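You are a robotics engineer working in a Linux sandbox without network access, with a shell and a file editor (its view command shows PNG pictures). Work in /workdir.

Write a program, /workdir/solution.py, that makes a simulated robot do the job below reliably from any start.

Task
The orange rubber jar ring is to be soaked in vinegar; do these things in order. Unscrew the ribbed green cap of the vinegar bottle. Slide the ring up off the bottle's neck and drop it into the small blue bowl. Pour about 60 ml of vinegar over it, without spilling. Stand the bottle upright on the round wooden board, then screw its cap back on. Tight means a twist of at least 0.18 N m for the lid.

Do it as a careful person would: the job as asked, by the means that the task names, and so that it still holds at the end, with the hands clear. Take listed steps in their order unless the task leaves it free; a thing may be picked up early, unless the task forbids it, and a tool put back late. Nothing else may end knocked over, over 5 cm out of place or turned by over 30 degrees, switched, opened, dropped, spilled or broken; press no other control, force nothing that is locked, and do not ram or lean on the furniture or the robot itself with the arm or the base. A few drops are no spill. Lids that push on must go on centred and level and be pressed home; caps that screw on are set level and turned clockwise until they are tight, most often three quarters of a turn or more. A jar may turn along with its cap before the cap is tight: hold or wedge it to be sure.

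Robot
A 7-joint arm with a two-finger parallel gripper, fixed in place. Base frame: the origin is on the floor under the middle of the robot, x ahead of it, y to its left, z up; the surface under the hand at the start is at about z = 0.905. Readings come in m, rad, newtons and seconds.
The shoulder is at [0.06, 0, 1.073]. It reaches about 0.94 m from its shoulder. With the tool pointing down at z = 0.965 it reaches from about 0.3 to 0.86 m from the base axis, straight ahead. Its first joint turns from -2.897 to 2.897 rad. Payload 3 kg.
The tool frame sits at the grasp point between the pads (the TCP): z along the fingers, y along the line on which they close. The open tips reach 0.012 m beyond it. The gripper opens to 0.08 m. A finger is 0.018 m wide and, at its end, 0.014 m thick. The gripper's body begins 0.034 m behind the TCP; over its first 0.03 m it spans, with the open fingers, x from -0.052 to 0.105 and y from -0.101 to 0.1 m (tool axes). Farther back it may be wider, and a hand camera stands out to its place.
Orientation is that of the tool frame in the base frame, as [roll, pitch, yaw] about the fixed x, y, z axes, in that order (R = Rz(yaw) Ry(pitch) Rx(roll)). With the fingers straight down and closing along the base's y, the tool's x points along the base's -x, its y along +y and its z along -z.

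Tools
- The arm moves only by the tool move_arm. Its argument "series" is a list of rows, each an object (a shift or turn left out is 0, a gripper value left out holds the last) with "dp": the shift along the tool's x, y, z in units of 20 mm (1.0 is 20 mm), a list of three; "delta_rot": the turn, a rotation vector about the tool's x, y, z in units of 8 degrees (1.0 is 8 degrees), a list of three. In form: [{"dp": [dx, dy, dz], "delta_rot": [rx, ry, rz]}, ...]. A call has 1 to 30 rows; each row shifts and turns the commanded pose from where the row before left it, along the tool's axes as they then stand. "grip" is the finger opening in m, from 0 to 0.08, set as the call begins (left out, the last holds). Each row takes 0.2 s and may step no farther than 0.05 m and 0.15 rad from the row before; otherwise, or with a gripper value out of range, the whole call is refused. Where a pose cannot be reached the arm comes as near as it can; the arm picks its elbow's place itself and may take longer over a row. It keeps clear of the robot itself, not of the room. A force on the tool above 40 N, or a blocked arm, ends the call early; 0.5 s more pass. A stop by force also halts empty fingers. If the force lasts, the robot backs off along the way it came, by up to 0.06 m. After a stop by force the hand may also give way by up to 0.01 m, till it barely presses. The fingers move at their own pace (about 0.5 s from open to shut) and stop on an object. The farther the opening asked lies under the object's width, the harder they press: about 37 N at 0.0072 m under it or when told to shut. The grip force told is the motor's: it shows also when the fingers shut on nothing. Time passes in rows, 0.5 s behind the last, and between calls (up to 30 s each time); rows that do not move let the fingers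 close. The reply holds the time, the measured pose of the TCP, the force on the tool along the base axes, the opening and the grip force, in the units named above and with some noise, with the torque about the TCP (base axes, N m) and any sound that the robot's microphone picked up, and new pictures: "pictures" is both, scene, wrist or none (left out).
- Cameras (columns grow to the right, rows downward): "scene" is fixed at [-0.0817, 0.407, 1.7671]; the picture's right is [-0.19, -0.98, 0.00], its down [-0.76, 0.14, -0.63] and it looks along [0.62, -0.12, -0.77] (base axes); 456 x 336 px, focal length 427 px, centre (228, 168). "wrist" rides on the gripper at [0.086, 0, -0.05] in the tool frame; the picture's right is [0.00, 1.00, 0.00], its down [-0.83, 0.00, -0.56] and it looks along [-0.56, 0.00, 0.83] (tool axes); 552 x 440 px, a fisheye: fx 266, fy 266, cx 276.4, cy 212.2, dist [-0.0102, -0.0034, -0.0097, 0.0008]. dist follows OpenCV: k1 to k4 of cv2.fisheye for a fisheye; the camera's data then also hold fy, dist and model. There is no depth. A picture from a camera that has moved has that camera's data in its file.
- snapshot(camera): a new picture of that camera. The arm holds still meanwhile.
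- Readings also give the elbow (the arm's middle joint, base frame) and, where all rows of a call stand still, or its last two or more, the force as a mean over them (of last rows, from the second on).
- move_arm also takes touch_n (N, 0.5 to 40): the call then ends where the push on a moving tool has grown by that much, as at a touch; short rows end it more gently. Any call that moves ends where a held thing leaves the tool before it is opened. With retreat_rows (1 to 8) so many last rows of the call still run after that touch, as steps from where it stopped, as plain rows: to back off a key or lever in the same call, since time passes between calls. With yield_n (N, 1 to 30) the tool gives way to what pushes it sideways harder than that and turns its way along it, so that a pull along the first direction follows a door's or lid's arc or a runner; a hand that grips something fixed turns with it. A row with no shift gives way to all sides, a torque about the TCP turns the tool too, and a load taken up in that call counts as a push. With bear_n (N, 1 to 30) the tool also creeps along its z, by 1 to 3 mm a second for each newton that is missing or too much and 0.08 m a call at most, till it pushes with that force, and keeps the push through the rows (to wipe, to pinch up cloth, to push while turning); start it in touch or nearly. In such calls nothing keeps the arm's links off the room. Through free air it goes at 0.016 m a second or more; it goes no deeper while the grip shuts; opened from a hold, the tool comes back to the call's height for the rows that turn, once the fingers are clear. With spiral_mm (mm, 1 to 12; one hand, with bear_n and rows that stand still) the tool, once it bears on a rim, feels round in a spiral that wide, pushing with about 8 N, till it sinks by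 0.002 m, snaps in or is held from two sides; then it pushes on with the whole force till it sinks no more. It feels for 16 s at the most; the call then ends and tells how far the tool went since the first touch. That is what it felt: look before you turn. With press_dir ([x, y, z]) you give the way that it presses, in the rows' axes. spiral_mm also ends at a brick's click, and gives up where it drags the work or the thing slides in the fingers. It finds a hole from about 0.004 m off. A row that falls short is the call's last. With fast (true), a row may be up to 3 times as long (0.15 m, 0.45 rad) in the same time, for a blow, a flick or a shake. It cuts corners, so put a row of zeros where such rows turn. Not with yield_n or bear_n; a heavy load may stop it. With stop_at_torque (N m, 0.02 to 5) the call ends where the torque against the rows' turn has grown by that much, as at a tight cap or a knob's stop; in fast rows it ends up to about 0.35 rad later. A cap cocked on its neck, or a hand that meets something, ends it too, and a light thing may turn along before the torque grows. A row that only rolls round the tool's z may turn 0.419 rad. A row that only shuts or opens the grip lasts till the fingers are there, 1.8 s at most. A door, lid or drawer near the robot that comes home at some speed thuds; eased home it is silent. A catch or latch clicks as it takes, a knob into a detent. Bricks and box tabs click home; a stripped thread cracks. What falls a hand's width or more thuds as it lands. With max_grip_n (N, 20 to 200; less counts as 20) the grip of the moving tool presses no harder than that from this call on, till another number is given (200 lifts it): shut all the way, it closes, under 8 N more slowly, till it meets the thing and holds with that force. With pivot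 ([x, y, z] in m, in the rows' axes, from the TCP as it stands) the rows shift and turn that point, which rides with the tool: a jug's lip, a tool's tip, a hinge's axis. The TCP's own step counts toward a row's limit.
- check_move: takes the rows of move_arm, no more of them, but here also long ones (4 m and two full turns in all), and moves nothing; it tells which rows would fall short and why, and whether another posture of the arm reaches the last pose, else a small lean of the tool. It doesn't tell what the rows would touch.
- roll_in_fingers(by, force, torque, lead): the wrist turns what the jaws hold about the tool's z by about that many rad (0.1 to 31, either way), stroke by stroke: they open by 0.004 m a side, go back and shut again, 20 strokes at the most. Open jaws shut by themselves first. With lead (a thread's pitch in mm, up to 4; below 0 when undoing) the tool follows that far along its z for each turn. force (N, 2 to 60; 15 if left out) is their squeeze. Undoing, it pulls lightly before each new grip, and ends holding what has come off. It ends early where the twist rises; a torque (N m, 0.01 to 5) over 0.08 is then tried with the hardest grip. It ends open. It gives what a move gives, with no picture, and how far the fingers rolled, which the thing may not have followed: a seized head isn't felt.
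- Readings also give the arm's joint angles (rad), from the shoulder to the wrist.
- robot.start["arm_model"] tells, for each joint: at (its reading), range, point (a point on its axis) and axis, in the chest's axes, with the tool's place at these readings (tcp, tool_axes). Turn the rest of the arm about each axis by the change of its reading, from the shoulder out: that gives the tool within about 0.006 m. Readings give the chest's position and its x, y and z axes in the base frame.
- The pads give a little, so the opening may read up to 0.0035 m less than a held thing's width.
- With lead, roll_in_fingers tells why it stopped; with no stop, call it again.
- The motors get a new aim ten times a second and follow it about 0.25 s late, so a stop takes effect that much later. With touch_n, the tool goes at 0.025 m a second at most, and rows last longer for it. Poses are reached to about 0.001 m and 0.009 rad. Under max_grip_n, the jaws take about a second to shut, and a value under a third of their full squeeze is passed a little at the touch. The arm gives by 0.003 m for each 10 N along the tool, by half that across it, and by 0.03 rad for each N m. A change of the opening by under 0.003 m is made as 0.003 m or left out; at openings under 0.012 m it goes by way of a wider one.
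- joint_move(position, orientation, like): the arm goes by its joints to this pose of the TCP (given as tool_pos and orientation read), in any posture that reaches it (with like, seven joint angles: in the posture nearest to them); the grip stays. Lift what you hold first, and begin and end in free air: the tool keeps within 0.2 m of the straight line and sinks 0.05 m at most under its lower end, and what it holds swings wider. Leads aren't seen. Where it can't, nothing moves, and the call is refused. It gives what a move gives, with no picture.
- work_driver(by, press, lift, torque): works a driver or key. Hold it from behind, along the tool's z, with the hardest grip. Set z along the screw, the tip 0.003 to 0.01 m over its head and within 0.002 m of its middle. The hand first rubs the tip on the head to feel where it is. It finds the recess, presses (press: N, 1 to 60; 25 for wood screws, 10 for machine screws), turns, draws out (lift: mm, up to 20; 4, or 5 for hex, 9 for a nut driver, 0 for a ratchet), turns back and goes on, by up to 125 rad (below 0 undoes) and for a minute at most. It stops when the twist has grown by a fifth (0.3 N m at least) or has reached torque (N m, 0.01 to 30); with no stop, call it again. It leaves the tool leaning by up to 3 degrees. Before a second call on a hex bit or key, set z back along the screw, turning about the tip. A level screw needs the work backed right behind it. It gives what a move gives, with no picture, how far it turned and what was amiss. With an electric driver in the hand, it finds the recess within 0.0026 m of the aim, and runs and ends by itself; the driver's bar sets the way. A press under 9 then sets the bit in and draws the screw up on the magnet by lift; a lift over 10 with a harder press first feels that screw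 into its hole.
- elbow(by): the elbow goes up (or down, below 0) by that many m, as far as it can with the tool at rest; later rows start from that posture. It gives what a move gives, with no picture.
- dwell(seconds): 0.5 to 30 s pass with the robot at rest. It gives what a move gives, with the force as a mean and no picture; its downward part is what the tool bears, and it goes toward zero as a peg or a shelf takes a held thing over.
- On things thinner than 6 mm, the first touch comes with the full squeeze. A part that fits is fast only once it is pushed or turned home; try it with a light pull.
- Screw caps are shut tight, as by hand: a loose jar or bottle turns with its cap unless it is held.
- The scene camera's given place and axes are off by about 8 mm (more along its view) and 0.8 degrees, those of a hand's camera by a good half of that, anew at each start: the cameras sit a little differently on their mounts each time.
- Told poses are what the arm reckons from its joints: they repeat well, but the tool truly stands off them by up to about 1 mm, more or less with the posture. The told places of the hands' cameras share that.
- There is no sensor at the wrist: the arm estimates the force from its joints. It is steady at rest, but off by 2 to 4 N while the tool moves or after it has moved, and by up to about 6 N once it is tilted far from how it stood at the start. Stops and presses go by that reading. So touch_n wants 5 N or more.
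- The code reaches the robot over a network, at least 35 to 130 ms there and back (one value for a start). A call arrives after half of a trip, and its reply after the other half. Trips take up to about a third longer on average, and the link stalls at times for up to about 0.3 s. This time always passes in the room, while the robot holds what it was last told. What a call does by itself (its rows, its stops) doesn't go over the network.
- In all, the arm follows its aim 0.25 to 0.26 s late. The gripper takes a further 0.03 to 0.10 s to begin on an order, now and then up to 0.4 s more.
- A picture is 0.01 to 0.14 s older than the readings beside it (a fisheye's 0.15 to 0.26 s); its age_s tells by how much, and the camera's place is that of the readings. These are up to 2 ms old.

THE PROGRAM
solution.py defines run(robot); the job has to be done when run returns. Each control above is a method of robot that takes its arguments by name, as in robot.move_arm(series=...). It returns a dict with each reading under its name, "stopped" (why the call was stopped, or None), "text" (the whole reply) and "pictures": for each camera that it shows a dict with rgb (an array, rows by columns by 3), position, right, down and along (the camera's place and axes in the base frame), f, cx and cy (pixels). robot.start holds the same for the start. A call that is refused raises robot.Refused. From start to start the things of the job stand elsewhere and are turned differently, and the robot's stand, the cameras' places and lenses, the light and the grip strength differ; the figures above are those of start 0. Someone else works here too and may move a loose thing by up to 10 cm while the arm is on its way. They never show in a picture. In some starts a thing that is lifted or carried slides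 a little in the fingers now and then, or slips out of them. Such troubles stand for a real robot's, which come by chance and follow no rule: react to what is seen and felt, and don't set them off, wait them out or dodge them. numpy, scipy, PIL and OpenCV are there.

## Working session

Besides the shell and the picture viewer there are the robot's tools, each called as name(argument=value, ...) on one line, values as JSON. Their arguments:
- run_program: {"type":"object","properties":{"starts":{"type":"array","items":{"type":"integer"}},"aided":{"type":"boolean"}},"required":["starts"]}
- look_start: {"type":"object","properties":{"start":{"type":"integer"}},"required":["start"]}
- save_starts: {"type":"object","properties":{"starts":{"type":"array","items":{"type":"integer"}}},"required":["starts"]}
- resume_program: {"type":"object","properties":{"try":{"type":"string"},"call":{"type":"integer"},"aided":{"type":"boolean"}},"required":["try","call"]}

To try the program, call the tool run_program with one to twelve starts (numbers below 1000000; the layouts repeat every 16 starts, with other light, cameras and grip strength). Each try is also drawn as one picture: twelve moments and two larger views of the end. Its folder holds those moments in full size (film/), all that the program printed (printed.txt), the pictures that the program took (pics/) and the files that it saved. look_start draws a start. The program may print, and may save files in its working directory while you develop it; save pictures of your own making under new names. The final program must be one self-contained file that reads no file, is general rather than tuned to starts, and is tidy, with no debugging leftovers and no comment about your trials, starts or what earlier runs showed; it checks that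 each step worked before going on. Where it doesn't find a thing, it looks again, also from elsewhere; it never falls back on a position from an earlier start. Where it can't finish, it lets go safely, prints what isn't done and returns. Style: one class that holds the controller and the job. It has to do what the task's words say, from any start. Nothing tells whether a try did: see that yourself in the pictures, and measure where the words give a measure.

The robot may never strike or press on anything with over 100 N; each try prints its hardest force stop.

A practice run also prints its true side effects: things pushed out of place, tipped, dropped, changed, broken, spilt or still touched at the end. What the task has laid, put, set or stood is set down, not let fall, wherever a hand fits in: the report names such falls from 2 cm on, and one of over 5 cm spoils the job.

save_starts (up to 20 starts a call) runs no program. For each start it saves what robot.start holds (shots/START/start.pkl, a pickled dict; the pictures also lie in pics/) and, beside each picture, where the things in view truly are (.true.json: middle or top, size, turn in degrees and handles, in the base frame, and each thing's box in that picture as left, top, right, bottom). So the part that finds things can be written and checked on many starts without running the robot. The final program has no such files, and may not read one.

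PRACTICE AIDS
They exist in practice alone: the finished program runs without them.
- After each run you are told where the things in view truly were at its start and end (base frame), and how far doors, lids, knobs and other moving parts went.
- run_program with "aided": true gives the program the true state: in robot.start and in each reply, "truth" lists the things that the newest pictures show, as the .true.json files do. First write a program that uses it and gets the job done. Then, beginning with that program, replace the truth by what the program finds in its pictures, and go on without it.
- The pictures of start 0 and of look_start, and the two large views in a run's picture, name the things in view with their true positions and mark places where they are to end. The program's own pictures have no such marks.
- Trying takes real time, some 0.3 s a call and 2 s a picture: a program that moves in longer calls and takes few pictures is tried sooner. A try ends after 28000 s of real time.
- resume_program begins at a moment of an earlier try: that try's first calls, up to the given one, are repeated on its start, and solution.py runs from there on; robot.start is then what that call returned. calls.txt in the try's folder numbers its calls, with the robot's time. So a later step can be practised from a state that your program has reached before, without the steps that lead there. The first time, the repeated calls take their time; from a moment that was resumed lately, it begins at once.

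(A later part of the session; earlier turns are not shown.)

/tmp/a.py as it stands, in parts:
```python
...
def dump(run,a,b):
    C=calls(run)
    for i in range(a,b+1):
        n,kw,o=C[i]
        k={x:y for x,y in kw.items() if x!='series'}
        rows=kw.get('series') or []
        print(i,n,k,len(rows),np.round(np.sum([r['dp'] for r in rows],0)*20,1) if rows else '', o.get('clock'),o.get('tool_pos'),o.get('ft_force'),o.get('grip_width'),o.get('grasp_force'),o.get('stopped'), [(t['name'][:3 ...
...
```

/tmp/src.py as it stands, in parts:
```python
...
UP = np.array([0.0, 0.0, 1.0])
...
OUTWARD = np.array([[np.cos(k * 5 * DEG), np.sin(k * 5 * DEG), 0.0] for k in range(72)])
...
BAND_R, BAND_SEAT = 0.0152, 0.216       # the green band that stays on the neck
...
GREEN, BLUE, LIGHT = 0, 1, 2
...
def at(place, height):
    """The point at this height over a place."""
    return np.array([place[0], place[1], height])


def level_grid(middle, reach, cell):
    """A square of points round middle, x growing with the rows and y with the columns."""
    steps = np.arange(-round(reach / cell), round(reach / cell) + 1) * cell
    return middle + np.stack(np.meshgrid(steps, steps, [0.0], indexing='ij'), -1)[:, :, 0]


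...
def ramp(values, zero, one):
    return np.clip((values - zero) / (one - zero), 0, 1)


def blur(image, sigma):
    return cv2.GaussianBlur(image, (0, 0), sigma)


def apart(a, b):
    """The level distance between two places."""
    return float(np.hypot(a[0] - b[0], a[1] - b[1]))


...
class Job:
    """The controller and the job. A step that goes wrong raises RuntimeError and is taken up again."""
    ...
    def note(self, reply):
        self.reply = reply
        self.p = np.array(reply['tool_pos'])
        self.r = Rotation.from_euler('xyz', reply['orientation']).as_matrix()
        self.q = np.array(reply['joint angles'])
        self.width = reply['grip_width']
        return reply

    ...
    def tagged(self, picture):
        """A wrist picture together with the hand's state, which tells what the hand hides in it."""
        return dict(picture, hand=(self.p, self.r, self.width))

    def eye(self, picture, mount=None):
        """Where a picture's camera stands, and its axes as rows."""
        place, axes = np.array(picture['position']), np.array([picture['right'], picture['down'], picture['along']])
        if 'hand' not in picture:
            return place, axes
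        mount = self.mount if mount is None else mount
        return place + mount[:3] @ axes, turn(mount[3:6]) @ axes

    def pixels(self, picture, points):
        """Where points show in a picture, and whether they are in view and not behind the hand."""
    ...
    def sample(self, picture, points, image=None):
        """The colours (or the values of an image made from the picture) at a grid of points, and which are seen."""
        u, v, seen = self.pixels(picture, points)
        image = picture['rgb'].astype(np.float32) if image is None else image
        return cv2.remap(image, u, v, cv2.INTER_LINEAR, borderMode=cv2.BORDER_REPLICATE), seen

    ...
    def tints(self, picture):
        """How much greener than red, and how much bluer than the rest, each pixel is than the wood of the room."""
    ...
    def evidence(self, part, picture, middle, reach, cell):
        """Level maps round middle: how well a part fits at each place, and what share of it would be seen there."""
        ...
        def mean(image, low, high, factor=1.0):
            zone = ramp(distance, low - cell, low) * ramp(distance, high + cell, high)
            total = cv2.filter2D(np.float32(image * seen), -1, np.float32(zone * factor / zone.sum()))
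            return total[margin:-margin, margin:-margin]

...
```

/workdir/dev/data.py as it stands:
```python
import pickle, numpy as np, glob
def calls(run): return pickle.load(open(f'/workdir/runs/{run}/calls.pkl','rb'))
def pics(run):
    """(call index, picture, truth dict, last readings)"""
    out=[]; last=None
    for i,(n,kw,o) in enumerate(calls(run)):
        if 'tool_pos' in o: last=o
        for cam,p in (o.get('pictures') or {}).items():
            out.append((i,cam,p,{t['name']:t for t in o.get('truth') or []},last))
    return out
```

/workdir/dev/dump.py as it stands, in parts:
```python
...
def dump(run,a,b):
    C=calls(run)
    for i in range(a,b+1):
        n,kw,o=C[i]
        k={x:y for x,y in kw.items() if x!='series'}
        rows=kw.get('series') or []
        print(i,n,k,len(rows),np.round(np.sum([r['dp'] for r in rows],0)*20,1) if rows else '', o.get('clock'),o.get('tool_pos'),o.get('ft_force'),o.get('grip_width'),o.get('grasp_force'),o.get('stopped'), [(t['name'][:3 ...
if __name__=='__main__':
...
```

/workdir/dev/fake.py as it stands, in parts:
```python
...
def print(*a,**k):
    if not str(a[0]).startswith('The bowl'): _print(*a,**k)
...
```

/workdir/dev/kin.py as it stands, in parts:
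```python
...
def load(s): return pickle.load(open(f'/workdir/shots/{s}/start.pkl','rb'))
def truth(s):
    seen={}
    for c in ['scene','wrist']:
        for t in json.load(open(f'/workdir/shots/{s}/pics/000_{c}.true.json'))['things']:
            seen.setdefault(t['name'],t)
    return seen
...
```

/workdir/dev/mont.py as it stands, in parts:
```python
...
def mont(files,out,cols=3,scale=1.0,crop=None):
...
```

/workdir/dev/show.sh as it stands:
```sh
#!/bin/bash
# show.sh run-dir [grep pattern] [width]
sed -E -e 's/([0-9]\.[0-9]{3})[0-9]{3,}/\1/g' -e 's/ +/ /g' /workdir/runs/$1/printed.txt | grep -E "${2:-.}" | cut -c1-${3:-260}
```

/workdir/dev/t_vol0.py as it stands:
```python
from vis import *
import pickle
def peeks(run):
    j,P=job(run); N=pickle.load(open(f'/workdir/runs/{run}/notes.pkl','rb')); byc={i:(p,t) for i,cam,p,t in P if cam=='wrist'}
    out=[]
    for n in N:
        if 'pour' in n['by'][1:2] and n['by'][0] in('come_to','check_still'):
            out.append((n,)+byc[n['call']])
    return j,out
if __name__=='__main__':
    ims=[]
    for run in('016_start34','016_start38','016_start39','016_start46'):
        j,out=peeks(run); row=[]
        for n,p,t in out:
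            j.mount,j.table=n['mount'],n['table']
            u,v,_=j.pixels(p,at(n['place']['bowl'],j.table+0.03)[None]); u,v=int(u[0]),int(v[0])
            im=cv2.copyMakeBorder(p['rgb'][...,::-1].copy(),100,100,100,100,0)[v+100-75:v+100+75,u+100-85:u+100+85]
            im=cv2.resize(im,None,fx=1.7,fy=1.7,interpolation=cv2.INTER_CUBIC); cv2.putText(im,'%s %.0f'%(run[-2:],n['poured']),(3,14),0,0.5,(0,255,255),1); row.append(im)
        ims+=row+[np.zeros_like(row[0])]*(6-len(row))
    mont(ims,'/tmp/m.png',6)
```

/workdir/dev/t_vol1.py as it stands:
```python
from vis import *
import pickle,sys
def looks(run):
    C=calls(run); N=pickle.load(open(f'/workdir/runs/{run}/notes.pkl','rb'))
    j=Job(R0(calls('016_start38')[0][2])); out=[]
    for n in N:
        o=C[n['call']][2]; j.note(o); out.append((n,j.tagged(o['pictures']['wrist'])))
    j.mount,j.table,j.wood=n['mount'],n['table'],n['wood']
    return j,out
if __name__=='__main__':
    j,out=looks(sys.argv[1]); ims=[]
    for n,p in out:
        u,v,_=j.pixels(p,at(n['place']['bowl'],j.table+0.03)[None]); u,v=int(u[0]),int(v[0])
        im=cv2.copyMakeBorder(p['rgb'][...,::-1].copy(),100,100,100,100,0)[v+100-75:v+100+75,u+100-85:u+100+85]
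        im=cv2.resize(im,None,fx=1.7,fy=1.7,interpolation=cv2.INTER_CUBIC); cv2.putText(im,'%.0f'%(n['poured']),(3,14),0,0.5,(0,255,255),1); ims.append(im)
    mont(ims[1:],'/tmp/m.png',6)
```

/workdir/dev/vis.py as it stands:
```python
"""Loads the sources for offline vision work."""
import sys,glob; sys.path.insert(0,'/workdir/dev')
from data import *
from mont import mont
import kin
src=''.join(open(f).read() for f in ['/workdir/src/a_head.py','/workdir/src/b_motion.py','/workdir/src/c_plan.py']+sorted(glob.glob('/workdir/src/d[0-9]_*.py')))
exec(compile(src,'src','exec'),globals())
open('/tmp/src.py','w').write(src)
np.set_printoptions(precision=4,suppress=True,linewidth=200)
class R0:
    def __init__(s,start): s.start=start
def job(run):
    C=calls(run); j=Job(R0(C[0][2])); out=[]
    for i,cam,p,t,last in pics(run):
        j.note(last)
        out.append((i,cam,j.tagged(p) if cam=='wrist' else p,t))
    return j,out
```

View /tmp/v.png

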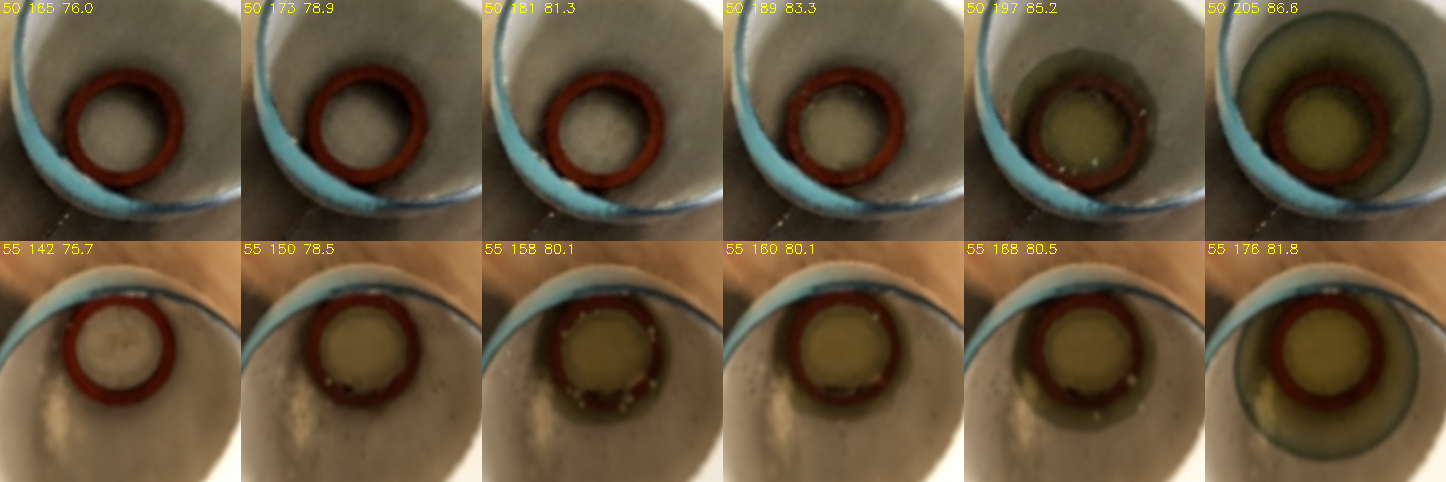

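```bash
cd /workdir; for r in 024_start38 025_start38; do dev/show.sh $r "tip" 330; done; cat dev/t_vol6.py dev/t_vol7.py | head -90
```

```text
tip 74 measured 73.90 ml [(0, 10), (1.1, -4), (2.1, -7), (3.2, -5), (4.2, -7), (5.3, -6), (6.3, -4), (7.4, -2), (8.4, -1), (9.5, -2), (10.6, -3), (11.6, 0), (12.7, 0)]
tip 77 measured 76.88 ml [(0, -23), (1.1, -7), (2.1, -4), (3.2, -4), (4.3, -5), (5.3, -4), (6.4, -2), (7.4, -2), (8.5, -2), (9.5, -3), (10.6, -2), (11.7, -2), (12.7, 0)]
tip 79 measured 78.88 ml [(0, -15), (1.0, -14), (2.1, -18), (3.1, -14), (4.2, -14), (5.3, -12), (6.4, -10), (7.4, -11), (8.5, -7), (9.5, -4), (10.6, -2), (11.6, -2), (12.7, 0)]
tip 81 measured 81.00 ml [(0, -8), (1.0, -16), (2.1, -12), (3.2, -9), (4.2, -4), (5.3, -4), (6.3, -5), (7.4, -6), (8.5, -3), (9.5, -1), (10.6, 0), (11.8, 1), (12.8, 0)]
tip 83 measured 83.24 ml [(0, -60), (1.0, -34), (2.1, -27), (3.2, -20), (4.2, -14), (5.3, -11), (6.3, -11), (7.4, -9), (8.5, -10), (9.5, -9), (10.6, -5), (11.6, -4), (12.7, 0)]
tip 85 measured 85.02 ml [(0, -18), (1.1, -21), (2.2, -12), (3.3, -9), (4.3, -4), (5.4, -2), (6.4, -3), (7.5, -2), (8.5, -2), (9.6, -2), (10.7, -4), (11.7, 0), (12.8, 0)]
tip 87 measured 87.08 ml [(0, -63), (1.0, -38), (2.1, -28), (3.1, -19), (4.2, -11), (5.3, -7), (6.3, -1), (7.4, 0), (8.4, 2), (9.5, 3), (10.6, 4), (11.6, 2), (12.7, 0)]
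tip 89 measured 89.20 ml [(0, -39), (1.1, -37), (2.1, -24), (3.2, -16), (4.3, -12), (5.3, -8), (6.4, -7), (7.4, -3), (8.5, -1), (9.5, -1), (10.6, 1), (11.7, 1), (12.7, 0)]
tip 91 measured 91.09 ml [(0, -42), (1.1, -30), (2.1, -22), (3.2, -15), (4.3, -14), (5.3, -8), (6.4, -4), (7.5, -1), (8.6, 0), (9.6, 1), (10.7, -3), (11.7, 1), (12.8, 0)]
tip 79 measured 78.88 ml [(0, -14), (1.1, -9), (2.2, -10), (3.2, -7), (4.4, -3), (5.5, -1), (6.5, -1), (7.6, -3), (8.6, -2), (9.7, 1), (10.8, -2), (11.8, -3), (12.9, 0)]
tip 80 measured 80.09 ml [(0, -96), (1.0, -20), (2.1, -9), (3.2, -4), (4.2, -7), (5.3, -6), (6.3, -6), (7.4, -2), (8.5, -4), (9.5, -1), (10.6, -1), (11.6, 1), (12.7, 0)]
tip 81 measured 81.12 ml [(0, -6), (1.0, 5), (2.1, 6), (3.1, 7), (4.2, 7), (5.3, 8), (6.3, 8), (7.4, 5), (8.4, 7), (9.5, 4), (10.6, 3), (11.7, 1), (12.7, 0)]
tip 82 measured 82.21 ml [(0, -16), (1.0, -8), (2.1, -5), (3.2, -4), (4.2, -2), (5.4, -1), (6.5, -3), (7.6, 0), (8.6, -1), (9.7, 0), (10.7, 1), (11.8, 2), (12.9, 0)]
tip 83 measured 82.90 ml [(0, 3), (1.0, 1), (2.1, 1), (3.2, 0), (4.2, 4), (5.3, 2), (6.4, 4), (7.4, 5), (8.5, 2), (9.5, 2), (10.7, 3), (11.7, 3), (12.8, 0)]
tip 84 measured 84.10 ml [(0, -28), (1.1, -15), (2.1, -9), (3.2, -5), (4.2, -1), (5.3, -1), (6.4, 0), (7.4, 1), (8.5, 2), (9.6, 1), (10.6, -1), (11.7, -2), (12.7, 0)]
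tip 86 measured 85.99 ml [(0, 22), (1.1, -25), (2.2, -21), (3.2, -15), (4.3, -13), (5.3, -10), (6.4, -8), (7.5, -7), (8.5, -6), (9.6, -2), (10.6, -2), (11.7, -1), (12.8, 0)]
tip 88 measured 88.11 ml [(0, -13), (1.0, -43), (2.1, -31), (3.1, -24), (4.2, -17), (5.3, -14), (6.3, -12), (7.4, -11), (8.5, -7), (9.5, -6), (10.6, -2), (11.6, 0), (12.7, 0)]
from t_vol2 import *
LEVELS=np.array([[15,35,58,74,98,141],[.0345,.0404,.0441,.0464,.049,.0518],[.0166,.0212,.0255,.0281,.0315,.0371]])
def volume(j,p,c,sh=0.0):
    eye=j.eye(p)[0]; amounts=np.arange(15,141); best=(0,0)
    radii,heights=(np.interp(amounts,LEVELS[0],col)[:,None,None] for col in LEVELS[1:])
    S=[]
    for s in (level_grid(np.zeros(3),sh,0.0005).reshape(-1,3) if sh else [np.zeros(3)]):
        (a,seen),(b,_)=(j.sample(p,c+s+UP*heights+OUT*(radii+d),j.tints(p)) for d in(-0.0012,0.0012))
        pts=c+UP*heights+OUT*radii
        seen&=np.linalg.norm(level_hit(np.broadcast_to(eye,pts.shape),pts-eye,c[2]+BOWL_H)-c-UP*BOWL_H,axis=2)<0.06
        S.append((np.tanh((b-a)[...,LIGHT]/0.25)*seen).sum(1)/(seen.sum(1)+10))
    S=np.max(S,0); w=np.maximum(S-0.85*S.max(),1e-9)*(abs(amounts-amounts[S.argmax()])<12)
    return round(w@amounts/w.sum(),1),round(S.max(),2)
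def floor(j,p,c):
    g=level_grid(c+UP*0.013,0.04,0.001); t,seen=j.sample(p,g,j.tints(p)); eye=j.eye(p)[0]
    seen&=np.linalg.norm(level_hit(np.broadcast_to(eye,g.shape),g-eye,c[2]+BOWL_H)-c-UP*BOWL_H,axis=2)<0.06
    d=np.linalg.norm(g-c-UP*0.013,axis=2); red=t[...,0]<-0.35
    m=seen&(d<0.025)&~cv2.dilate(np.uint8(t[...,0]<-0.1),np.ones((5,5))).astype(bool)
    return m.sum(),np.median(t[m],0).round(2),(red&seen).sum()
if __name__=='__main__':
  for run in('024_start38','025_start38'):
    j,out=looks(run)
    for k,(n,p) in enumerate(out):
        if abs(p['hand'][0][2]-1.106)>0.01 or p['hand'][1][2,0]>0.95: continue
        c=j.spot('bowl',[p],n['place']['bowl'],0.015)[0]; print(run,n['poured'],volume(j,p,c),volume(j,p,c,0.0015),*floor(j,p,c))
  for run in('016_start34','016_start38','016_start39','016_start46'):
    j,out=t_vol0.peeks(run)
    for n,p,t in out:
        j.mount,j.table,j.wood=n['mount'],n['table'],n['wood']; c=j.spot('bowl',[p],n['place']['bowl'],0.015)[0]
        print(run,round(n['poured']),volume(j,p,c),volume(j,p,c,0.0015),*floor(j,p,c))
from t_vol6 import *
def curve(j,p,c):
    eye=j.eye(p)[0]; amounts=np.arange(15,101,3)
    radii,heights=(np.interp(amounts,LEVELS[0],col)[:,None,None] for col in LEVELS[1:])
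    (a,seen),(b,_)=(j.sample(p,c+UP*heights+OUT*(radii+d),j.tints(p)) for d in(-0.0012,0.0012))
    pts=c+UP*heights+OUT*radii
    seen&=np.linalg.norm(level_hit(np.broadcast_to(eye,pts.shape),pts-eye,c[2]+BOWL_H)-c-UP*BOWL_H,axis=2)<0.06
    return [' '.join('%3d'%(100*x) for x in (np.tanh((b-a)[...,ch]/s)*seen).sum(1)/(seen.sum(1)+10)) for ch,s in((LIGHT,0.25),(BLUE,0.15))]
print(' '*12,' '.join('%3d'%x for x in np.arange(15,101,3)))
for run in('024_start38','025_start38'):
    j,out=looks(run)
    for k,(n,p) in enumerate(out):
        if abs(p['hand'][0][2]-1.106)>0.01 or p['hand'][1][2,0]>0.95 or not 78<n['poured']<83: continue
        c=j.spot('bowl',[p],n['place']['bowl'],0.015)[0]
        for l in curve(j,p,c): print('%s %8d'%(run[:3],n['poured']),l)
for run in('016_start34','016_start46'):
    j,out=t_vol0.peeks(run)
    for n,p,t in out[-3:]:
        j.mount,j.table,j.wood=n['mount'],n['table'],n['wood']; c=j.spot('bowl',[p],n['place']['bowl'],0.015)[0]
        for l in curve(j,p,c): print('%s %9d'%(run[-2:],n['poured']),l)
```

```bash
cd /workdir; cat dev/t_vol2.py | head -30; python3 - <<'E'
import sys; sys.path.insert(0,'dev')
from vis import *
import pickle
ims=[]
for run in ['025_start38']:
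    C=calls(run)
    k=0
    for i,(n,kw,o) in enumerate(C):
        p=(o.get('pictures') or {}).get('wrist')
        if p and 'tool_pos' in o:
            r=Rotation.from_euler('xyz',o['orientation']).as_matrix()
            if r[2,0]>0.99: ims.append(p['rgb'][...,::-1].copy()); print(i)
mont(ims[:9],'/tmp/v.png',3,0.9)
E
```

```text
from t_vol1 import *
import t_vol0
OUT=np.array([way(a) for a in np.linspace(0,2*np.pi,72,endpoint=False)])
RS=np.arange(0.026,0.062,0.0004); HS=np.arange(0.005,0.06,0.0004)
def score_map(j,p,c):
    img=np.float32(j.tints(p)[...,2]); e=j.eye(p)[0]
    S=[];N=[]
    for h in HS:
        pts=at(c,j.table+h)+OUT[:,None]*RS[:,None]
        v,seen=j.sample(p,pts,img)
        hit=level_hit(np.broadcast_to(e,pts.shape),pts-e,j.table+BOWL_H)
        ok=seen&(np.linalg.norm((hit-c)[...,:2],axis=-1)<0.060)
        d=np.tanh((shifted(v,3)-shifted(v,-3))/0.25)
        S.append((d*ok).sum(0)); N.append(ok.sum(0))
    return np.array(S),np.array(N)
def best(S,N,rmin):
    s=S/(N+10)*(RS>rmin); i,k=np.unravel_index(s.argmax(),s.shape); return np.array([s[i,k],RS[k]*1000,HS[i]*1000]).round(2)
if __name__=='__main__':
    j,out=looks('024_start38'); ims=[]
    for k in range(7,len(out),2):
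        pair=out[k:k+2]; cs=[j.spot('bowl',[p],n['place']['bowl'],0.015)[0] for n,p in pair]
        M=[score_map(j,p,c) for (n,p),c in zip(pair,cs)]; both=np.sum(M,0); rmin=0.03 if k==7 else 0.038
        print(pair[0][0]['poured'],best(*M[0],rmin),best(*M[1],rmin),best(*both,rmin))
        ims.append(cv2.applyColorMap(np.uint8(np.clip(both[0]/(both[1]+10),0,1)*255)[::-1],cv2.COLORMAP_JET))
    for run in('016_start34','016_start46'):
        j,out=t_vol0.peeks(run)
        for n,p,t in out[-3:]:
            j.mount,j.table,j.wood=n['mount'],n['table'],n['wood']; c=j.spot('bowl',[p],n['place']['bowl'],0.015)[0]
            M=score_map(j,p,c); print(run,round(n['poured']),best(*M,0.033)); ims.append(cv2.applyColorMap(np.uint8(np.clip(M[0]/(M[1]+10),0,1)*255)[::-1],cv2.COLORMAP_JET))
    mont(ims,'/tmp/m.png',6,2.5)
2
26
50
74
98
122
146
170
194
```

View /tmp/v.png

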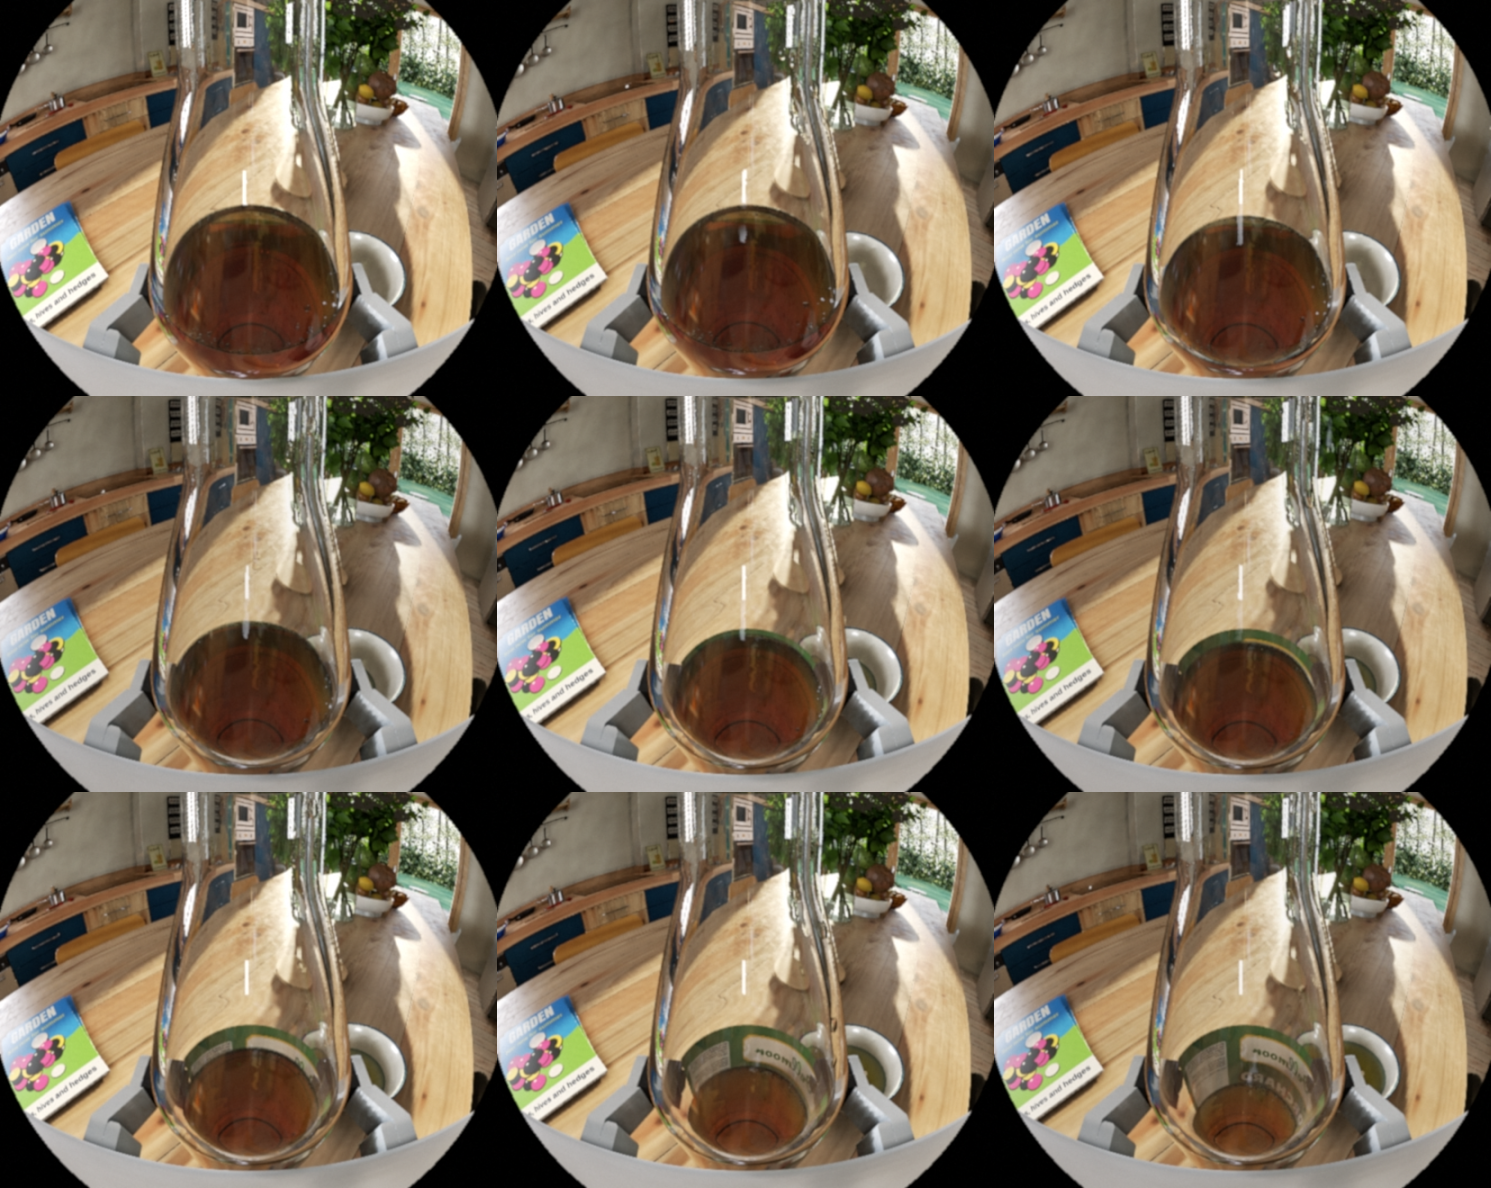

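```bash
cd /workdir; cat > dev/db.py <<'E'
"""All saved looks with the job's state and the truth."""
from vis import *
import pickle,os
def looks(run):
    C=calls(run); N=pickle.load(open(f'/workdir/runs/{run}/notes.pkl','rb')); j=Job(R0(C[0][2])); T={}; last=None
    good=[n for n in N if np.any(n['mount'])]
    if not good: return
    for i,(name,kw,o) in enumerate(C):
        for t in o.get('truth') or []: T[t['name']]=t
        if 'tool_pos' in o: j.note(o)
        for cam,p in (o.get('pictures') or {}).items():
            n=([good[0]]+[n for n in good if n['call']<=i])[-1]
            j.mount,j.table,j.wood,j.place,j.held=n['mount'],n['table'],n['wood'],dict(n['place']),n['held']
            yield j,i,cam,(j.tagged(p) if cam=='wrist' else dict(p)),dict(T),n
def state(T):
    b=np.array(T['condiment bottle']['centre']); l=T.get('lid'); r=T.get('rubber jar seal')
    capped=l is None or (apart(l['centre'],b)<0.004 and l['centre'][2]-b[2]<0.12)
    ring=r is not None and apart(r['centre'],b)<0.005 and abs(r['centre'][2]-b[2]-0.057)<0.004
    return b-[0,0,0.116],capped,ring
RUNS=[os.path.basename(d) for d in sorted(glob.glob('/workdir/runs/*')) if os.path.exists(d+'/notes.pkl') and os.path.basename(d)[:3] in ('015','016','026')]
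E
cat > /tmp/b.py <<'E'
import sys; sys.path.insert(0,'/workdir/dev')
from db import *
print(RUNS)
ims=[]
for run in RUNS:
    k=0; ks=0
    for j,i,cam,p,T,n in looks(run):
        if 'condiment bottle' not in T or j.held=='bottle': continue
        b,capped,ring=state(T)
        if capped or ring: continue
        u,v,s=j.pixels(p,b[None]+0.16*UP)
        if not s[0] or np.linalg.norm(j.eye(p)[0]-b-0.2*UP)<0.09: continue
        k+=1
        if k%4!=1: continue
        im=cv2.copyMakeBorder(p['rgb'][...,::-1].copy(),200,200,200,200,0); u,v=int(u[0])+200,int(v[0])+200
        im=im[v-90:v+90,u-90:u+90].copy(); cv2.putText(im,'%s %d'%(run[-2:],i),(2,12),0,0.45,(0,255,255),1); ims.append(im)
print(len(ims)); mont(ims[:40],'/tmp/v.png',8,1.0)
E
python3 /tmp/b.py
```

```text
['016_start32', '016_start34', '016_start35', '016_start38', '016_start39', '016_start46', '026_start48', '026_start50', '026_start51', '026_start54', '026_start55', '026_start58']
20
```

View /tmp/v.png

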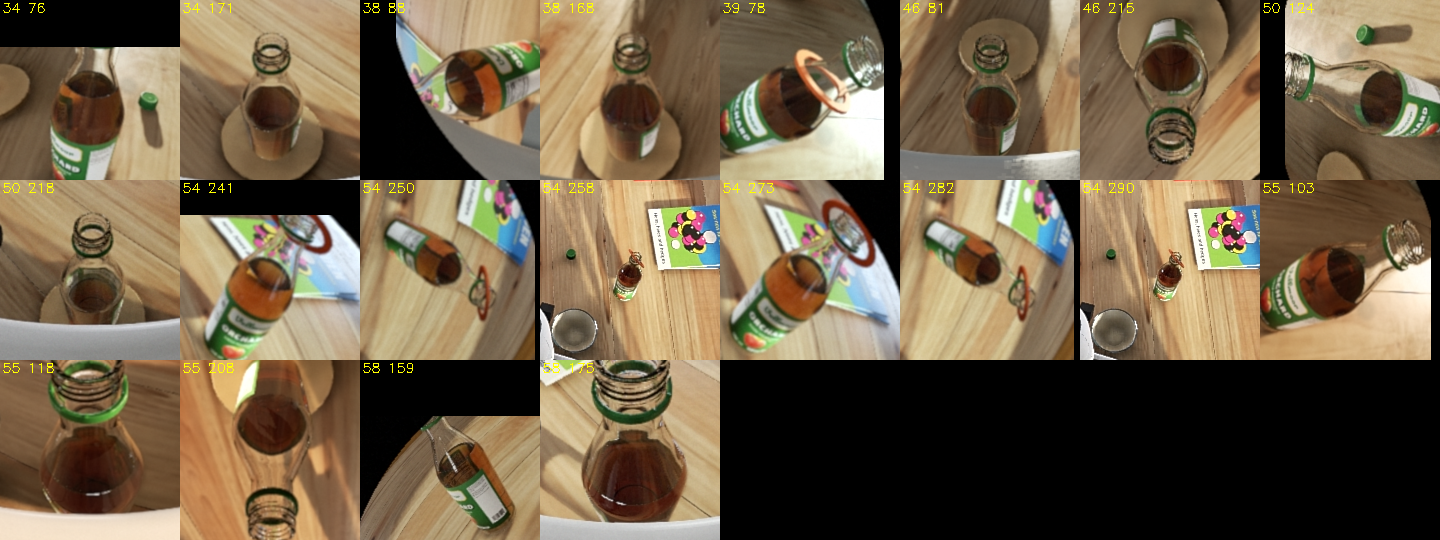

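```bash
cd /workdir; cat > dev/t_body.py <<'E'
import sys; sys.path.insert(0,'/workdir/dev')
from db import *
def body(j,p,middle,reach,cell):
    out=[]
    for h in (0.10,0.12,0.14):
        g=level_grid(middle+UP*h,reach,cell); t,seen=j.sample(p,g,j.tints(p))
        d=np.float32(ramp(-t[...,GREEN],0.1,0.3)*ramp(-t[...,LIGHT],0.0,0.5))
        out.append(blur(d*seen,0.008/cell)/(blur(np.float32(seen),0.008/cell)+0.05))
    return np.max(out,0)
if __name__=='__main__':
  for run in RUNS:
    k=0
    for j,i,cam,p,T,n in looks(run):
        if 'condiment bottle' not in T or j.held=='bottle': continue
        b,capped,ring=state(T)
        if capped or (run=='026_start54' and 160<i<215) or i>260 and run=='026_start54' or (run=='026_start48' and i>200): continue
        if not j.pixels(p,b[None]+0.216*UP)[2][0]: continue
        reach=0.3; cell=0.002
        fit,seen=j.evidence('band',p,b+UP*BAND_SEAT,reach,cell); s=fit/(seen+0.25)
        if seen[150,150]<0.5: continue
        B=body(j,p,b,reach,cell)
        g=level_grid(b,reach,cell); d=np.linalg.norm(g-b,axis=2); near=d<0.006; far=d>0.015
        c=s*ramp(B,0.1,0.5)
        print(run,i,cam[0],n['by'][0][:8] if cam=='wrist' else '','ring' if ring else '','dist %.2f'%np.linalg.norm(j.eye(p)[0]-b-0.216*UP),'band %.2f/%.2f'%(s[near].max(),s[far].max()),'body %.2f'%B[150,150],'both %.2f/%.2f'%(c[near].max(),c[far].max()),'at %.3f'%d[far][c[far].argmax()])
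E
python3 dev/t_body.py
```

```text
016_start32 49 w unscrew ring dist 0.13 band 0.38/0.31 body 0.91 both 0.38/0.21 at 0.027
016_start34 49 w unscrew ring dist 0.13 band 0.42/0.22 body 0.33 both 0.24/0.09 at 0.026
016_start34 63 w come_to ring dist 0.22 band 0.36/0.19 body 0.56 both 0.36/0.14 at 0.025
016_start34 65 w check_st ring dist 0.17 band 0.35/0.19 body 0.90 both 0.35/0.16 at 0.027
016_start34 73 w slide_ri  dist 0.18 band 0.09/0.14 body 0.16 both 0.01/0.12 at 0.033
016_start34 85 w come_to  dist 0.22 band 0.37/0.24 body 0.22 both 0.11/0.09 at 0.025
016_start34 87 w check_st  dist 0.16 band 0.42/0.30 body 0.18 both 0.08/0.07 at 0.028
016_start34 171 w check_st  dist 0.22 band 0.22/0.27 body 0.87 both 0.22/0.10 at 0.038
016_start34 185 w come_to  dist 0.15 band 0.38/0.19 body 0.72 both 0.38/0.14 at 0.028
016_start34 187 w check_st  dist 0.15 band 0.36/0.23 body 0.89 both 0.36/0.14 at 0.055
016_start35 79 w come_to ring dist 0.22 band 0.30/0.28 body 0.89 both 0.30/0.15 at 0.022
016_start35 81 w come_to ring dist 0.22 band 0.32/0.26 body 0.78 both 0.32/0.16 at 0.028
016_start35 83 w check_st ring dist 0.17 band 0.43/0.19 body 0.92 both 0.43/0.18 at 0.030
016_start35 94 w come_to ring dist 0.21 band 0.41/0.24 body 0.94 both 0.41/0.12 at 0.045
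016_start35 98 w check_st ring dist 0.21 band 0.39/0.22 body 0.94 both 0.39/0.12 at 0.030
016_start38 63 w unscrew ring dist 0.11 band 0.36/0.23 body 0.83 both 0.36/0.16 at 0.084
016_start38 75 w come_to ring dist 0.22 band 0.26/0.26 body 0.89 both 0.26/0.16 at 0.027
016_start38 77 w check_st ring dist 0.17 band 0.38/0.26 body 0.91 both 0.38/0.17 at 0.029
016_start38 95 w come_to  dist 0.22 band 0.26/0.24 body 0.94 both 0.26/0.09 at 0.055
016_start38 97 w check_st  dist 0.17 band 0.38/0.29 body 0.92 both 0.38/0.11 at 0.028
016_start38 168 w check_st  dist 0.22 band 0.28/0.18 body 0.83 both 0.28/0.08 at 0.028
016_start38 182 w come_to  dist 0.17 band 0.36/0.16 body 0.68 both 0.36/0.04 at 0.152
016_start38 184 w check_st  dist 0.17 band 0.35/0.29 body 0.72 both 0.35/0.04 at 0.150
016_start39 50 w unscrew ring dist 0.13 band 0.45/0.16 body 0.40 both 0.34/0.09 at 0.028
016_start39 64 w come_to ring dist 0.22 band 0.39/0.20 body 0.67 both 0.39/0.13 at 0.027
016_start39 66 w check_st ring dist 0.17 band 0.44/0.22 body 0.71 both 0.44/0.18 at 0.030
016_start39 78 w come_to  dist 0.20 band 0.35/0.14 body 0.80 both 0.35/0.11 at 0.028
016_start39 82 w check_st  dist 0.20 band 0.33/0.14 body 0.81 both 0.33/0.09 at 0.028
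016_start39 85 w come_to  dist 0.22 band 0.38/0.19 body 0.77 both 0.38/0.12 at 0.030
016_start39 87 w check_st  dist 0.17 band 0.42/0.18 body 0.87 both 0.42/0.16 at 0.029
016_start39 157 w check_st ring dist 0.22 band 0.32/0.16 body 0.93 both 0.32/0.14 at 0.027
016_start39 171 w come_to ring dist 0.15 band 0.37/0.20 body 0.91 both 0.37/0.14 at 0.029
016_start39 173 w check_st ring dist 0.15 band 0.34/0.24 body 0.90 both 0.34/0.13 at 0.026
016_start46 49 w unscrew ring dist 0.15 band 0.45/0.28 body 0.85 both 0.45/0.13 at 0.028
016_start46 61 w come_to ring dist 0.23 band 0.31/0.16 body 0.82 both 0.31/0.14 at 0.027
016_start46 63 w check_st ring dist 0.18 band 0.40/0.18 body 0.74 both 0.40/0.15 at 0.025
016_start46 81 w come_to  dist 0.23 band 0.36/0.14 body 0.65 both 0.36/0.11 at 0.027
016_start46 83 w check_st  dist 0.18 band 0.42/0.28 body 0.68 both 0.42/0.18 at 0.062
016_start46 200 w check_st  dist 0.23 band 0.36/0.16 body 0.76 both 0.36/0.12 at 0.027
016_start46 213 w come_to  dist 0.16 band 0.39/0.28 body 0.72 both 0.39/0.09 at 0.295
016_start46 215 w check_st  dist 0.16 band 0.42/0.29 body 0.93 both 0.42/0.09 at 0.027
026_start48 71 w unscrew ring dist 0.14 band 0.40/0.29 body 0.95 both 0.40/0.16 at 0.026
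026_start48 86 w come_to ring dist 0.21 band 0.28/0.25 body 0.50 both 0.26/0.13 at 0.407
026_start48 89 w check_st ring dist 0.15 band 0.25/0.21 body 0.63 both 0.25/0.12 at 0.029
026_start48 98 w come_to ring dist 0.21 band 0.25/0.25 body 0.61 both 0.25/0.13 at 0.405
026_start48 100 w overlook ring dist 0.29 band 0.22/0.27 body 0.94 both 0.22/0.10 at 0.026
026_start48 102 w overlook ring dist 0.35 band 0.18/0.26 body 0.94 both 0.18/0.11 at 0.027
026_start48 104 w overlook ring dist 0.29 band 0.28/0.15 body 0.94 both 0.28/0.12 at 0.028
026_start48 105 s  ring dist 0.80 band 0.05/0.43 body 0.66 both 0.05/0.24 at 0.022
026_start48 114 s  ring dist 0.80 band 0.06/0.43 body 0.67 both 0.06/0.25 at 0.022
026_start48 123 s  ring dist 0.80 band 0.05/0.43 body 0.67 both 0.05/0.26 at 0.022
026_start48 132 s  ring dist 0.80 band 0.06/0.43 body 0.67 both 0.06/0.25 at 0.022
026_start48 148 s  ring dist 0.80 band 0.06/0.43 body 0.67 both 0.06/0.25 at 0.022
026_start48 157 s  ring dist 0.80 band 0.06/0.43 body 0.67 both 0.06/0.25 at 0.022
026_start48 166 s  ring dist 0.80 band 0.06/0.43 body 0.67 both 0.06/0.26 at 0.022
026_start48 175 s  ring dist 0.80 band 0.06/0.43 body 0.67 both 0.06/0.25 at 0.022
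026_start48 191 s  ring dist 0.80 band 0.06/0.42 body 0.67 both 0.06/0.25 at 0.022
026_start48 200 s  ring dist 0.80 band 0.05/0.42 body 0.67 both 0.05/0.26 at 0.022
026_start50 82 w unscrew ring dist 0.14 band 0.44/0.25 body 0.37 both 0.30/0.11 at 0.061
026_start50 102 w come_to ring dist 0.20 band 0.26/0.26 body 0.00 both 0.00/0.07 at 0.292
026_start50 105 w check_st ring dist 0.15 band 0.34/0.31 body 0.00 both 0.00/0.06 at 0.237
026_start50 108 w check_st ring dist 0.11 band 0.39/0.21 body 0.89 both 0.39/0.18 at 0.029
026_start50 124 w come_to  dist 0.20 band 0.42/0.31 body 0.54 both 0.42/0.16 at 0.173
026_start50 130 w come_to  dist 0.21 band 0.44/0.34 body 0.52 both 0.44/0.09 at 0.028
026_start50 134 w come_to  dist 0.20 band 0.34/0.27 body 0.01 both 0.00/0.06 at 0.290
026_start50 137 w check_st  dist 0.15 band 0.35/0.30 body 0.00 both 0.00/0.07 at 0.223
026_start50 140 w check_st  dist 0.11 band 0.47/0.26 body 0.77 both 0.47/0.11 at 0.018
026_start50 218 w check_st  dist 0.20 band 0.26/0.31 body 0.70 both 0.26/0.09 at 0.029
026_start50 234 w come_to  dist 0.16 band 0.46/0.20 body 0.60 both 0.46/0.15 at 0.027
026_start50 236 w check_st  dist 0.16 band 0.44/0.23 body 0.77 both 0.44/0.13 at 0.027
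026_start50 238 w check_st  dist 0.16 band 0.38/0.27 body 0.78 both 0.38/0.13 at 0.026
026_start54 112 w unscrew ring dist 0.12 band 0.28/0.23 body 0.92 both 0.28/0.16 at 0.028
026_start54 127 w come_to ring dist 0.20 band 0.26/0.25 body 0.53 both 0.26/0.14 at 0.029
026_start54 129 w overlook ring dist 0.31 band 0.10/0.26 body 0.94 both 0.10/0.25 at 0.050
026_start54 131 w overlook ring dist 0.37 band 0.13/0.24 body 0.82 both 0.13/0.08 at 0.025
026_start54 133 w overlook ring dist 0.32 band 0.17/0.18 body 0.93 both 0.17/0.15 at 0.025
026_start54 134 s  ring dist 0.92 band 0.08/0.26 body 0.94 both 0.08/0.19 at 0.029
026_start54 136 w overlook ring dist 0.50 band 0.08/0.23 body 0.85 both 0.08/0.09 at 0.037
026_start54 138 w overlook ring dist 0.47 band 0.05/0.24 body 0.53 both 0.05/0.05 at 0.023
026_start54 141 s  ring dist 0.92 band 0.08/0.25 body 0.92 both 0.08/0.19 at 0.029
026_start54 145 w overlook ring dist 0.46 band 0.11/0.24 body 0.74 both 0.11/0.06 at 0.029
026_start54 147 w overlook ring dist 0.50 band 0.12/0.28 body 0.60 both 0.12/0.08 at 0.124
026_start54 148 s  ring dist 0.92 band 0.10/0.26 body 0.92 both 0.10/0.18 at 0.018
026_start54 157 w come_to ring dist 0.20 band 0.25/0.28 body 0.73 both 0.25/0.15 at 0.016
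026_start54 159 w overlook ring dist 0.31 band 0.11/0.27 body 0.93 both 0.11/0.24 at 0.050
026_start54 217 w come_to ring dist 0.20 band 0.26/0.28 body 0.74 both 0.26/0.15 at 0.016
026_start54 220 w check_st ring dist 0.14 band 0.27/0.24 body 0.75 both 0.27/0.14 at 0.027
026_start54 223 w check_st ring dist 0.10 band 0.38/0.26 body 0.94 both 0.38/0.18 at 0.043
026_start54 241 w come_to  dist 0.24 band 0.23/0.22 body 0.85 both 0.23/0.16 at 0.026
026_start54 244 w come_to  dist 0.20 band 0.24/0.27 body 0.75 both 0.24/0.10 at 0.020
026_start54 246 w overlook  dist 0.31 band 0.18/0.26 body 0.92 both 0.18/0.21 at 0.050
026_start54 248 w overlook  dist 0.37 band 0.26/0.24 body 0.90 both 0.26/0.14 at 0.022
026_start54 250 w overlook  dist 0.32 band 0.09/0.18 body 0.93 both 0.09/0.12 at 0.025
026_start54 251 s   dist 0.92 band 0.09/0.25 body 0.95 both 0.09/0.14 at 0.035
026_start54 253 w overlook  dist 0.50 band 0.11/0.25 body 0.79 both 0.11/0.08 at 0.020
026_start54 255 w overlook  dist 0.47 band 0.09/0.23 body 0.46 both 0.08/0.09 at 0.045
026_start54 258 s   dist 0.92 band 0.09/0.26 body 0.95 both 0.09/0.14 at 0.035
026_start55 68 w unscrew ring dist 0.14 band 0.46/0.20 body 0.50 both 0.46/0.15 at 0.027
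026_start55 84 w come_to ring dist 0.20 band 0.36/0.25 body 0.18 both 0.07/0.02 at 0.025
026_start55 87 w check_st ring dist 0.15 band 0.37/0.22 body 0.58 both 0.37/0.06 at 0.026
026_start55 90 w check_st ring dist 0.11 band 0.47/0.18 body 0.82 both 0.47/0.13 at 0.017
026_start55 103 w come_to  dist 0.20 band 0.26/0.17 body 0.81 both 0.26/0.12 at 0.028
026_start55 109 w come_to  dist 0.20 band 0.25/0.22 body 0.78 both 0.25/0.11 at 0.028
026_start55 112 w come_to  dist 0.20 band 0.37/0.22 body 0.36 both 0.24/0.03 at 0.282
026_start55 115 w check_st  dist 0.15 band 0.38/0.19 body 0.57 both 0.38/0.04 at 0.026
026_start55 118 w check_st  dist 0.11 band 0.48/0.23 body 0.87 both 0.48/0.16 at 0.027
026_start55 189 w check_st  dist 0.20 band 0.31/0.13 body 0.94 both 0.31/0.10 at 0.028
026_start55 204 w come_to  dist 0.16 band 0.39/0.20 body 0.94 both 0.39/0.14 at 0.029
026_start55 206 w check_st  dist 0.16 band 0.36/0.25 body 0.94 both 0.36/0.16 at 0.057
026_start55 208 w check_st  dist 0.15 band 0.30/0.25 body 0.85 both 0.30/0.15 at 0.029
026_start58 141 w come_to ring dist 0.20 band 0.27/0.26 body 0.08 both 0.00/0.11 at 0.366
026_start58 144 w check_st ring dist 0.15 band 0.31/0.24 body 0.56 both 0.31/0.11 at 0.030
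026_start58 147 w check_st ring dist 0.10 band 0.41/0.17 body 0.94 both 0.41/0.16 at 0.026
026_start58 169 w come_to  dist 0.20 band 0.27/0.28 body 0.38 both 0.21/0.12 at 0.380
026_start58 172 w check_st  dist 0.15 band 0.32/0.24 body 0.56 both 0.32/0.04 at 0.017
026_start58 175 w check_st  dist 0.10 band 0.39/0.27 body 0.94 both 0.39/0.16 at 0.024
```

```bash
cd /workdir; cat > dev/mk_band.py <<'E'
import sys; sys.path.insert(0,'/workdir/dev')
from db import *
out=[]
for run in RUNS:
    for j,i,cam,p,T,n in looks(run):
        if 'condiment bottle' not in T or j.held=='bottle' or cam!='wrist': continue
        b,capped,ring=state(T)
        if capped or (run=='026_start54' and (160<i<215 or i>260)) or (run=='026_start48' and i>110) or (run,i)==('016_start34',73): continue
        if j.pixels(p,b+0.216*UP+0.016*OUTWARD)[2].mean()<0.9: continue
        j.tints(p); p['tints']=np.float32(p['tints'])
        out.append((run,i,p,b,ring,j.mount,j.wood,n['by'][0]))
pickle.dump(out,open('/tmp/band.pkl','wb')); print(len(out))
E
python3 dev/mk_band.py; cat > /tmp/b.py <<'E'
import sys; sys.path.insert(0,'/workdir/dev')
from db import *
D=pickle.load(open('/tmp/band.pkl','rb')); j=Job(R0(calls('026_start54')[0][2])); ims=[]
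for run,i,p,b,ring,j.mount,j.wood,by in D:
    e=j.eye(p)[0]; d=np.linalg.norm(e-b-0.216*UP)
    if d<0.19: continue
    a=at(b-e,0); a/=np.linalg.norm(a); s=np.cross(a,UP); xs=np.arange(-0.03,0.03,0.0006)
    g=b+UP*BAND_SEAT-xs[:,None,None]*a+xs[None,:,None]*s
    c,_=j.sample(p,g); t,_=j.sample(p,g,j.tints(p))
    im=np.hstack([c[...,::-1],np.repeat(128+t[...,:1]*200,3,2)]).clip(0,255).astype(np.uint8).copy()
    cv2.putText(im,'%s %d %.2f'%(run[-2:],i,d),(2,10),0,0.35,(0,255,255),1); ims.append(im)
print(len(ims)); mont(ims[:56],'/tmp/v.png',7,1.0)
E
python3 /tmp/b.py
```

```text
96
49
```

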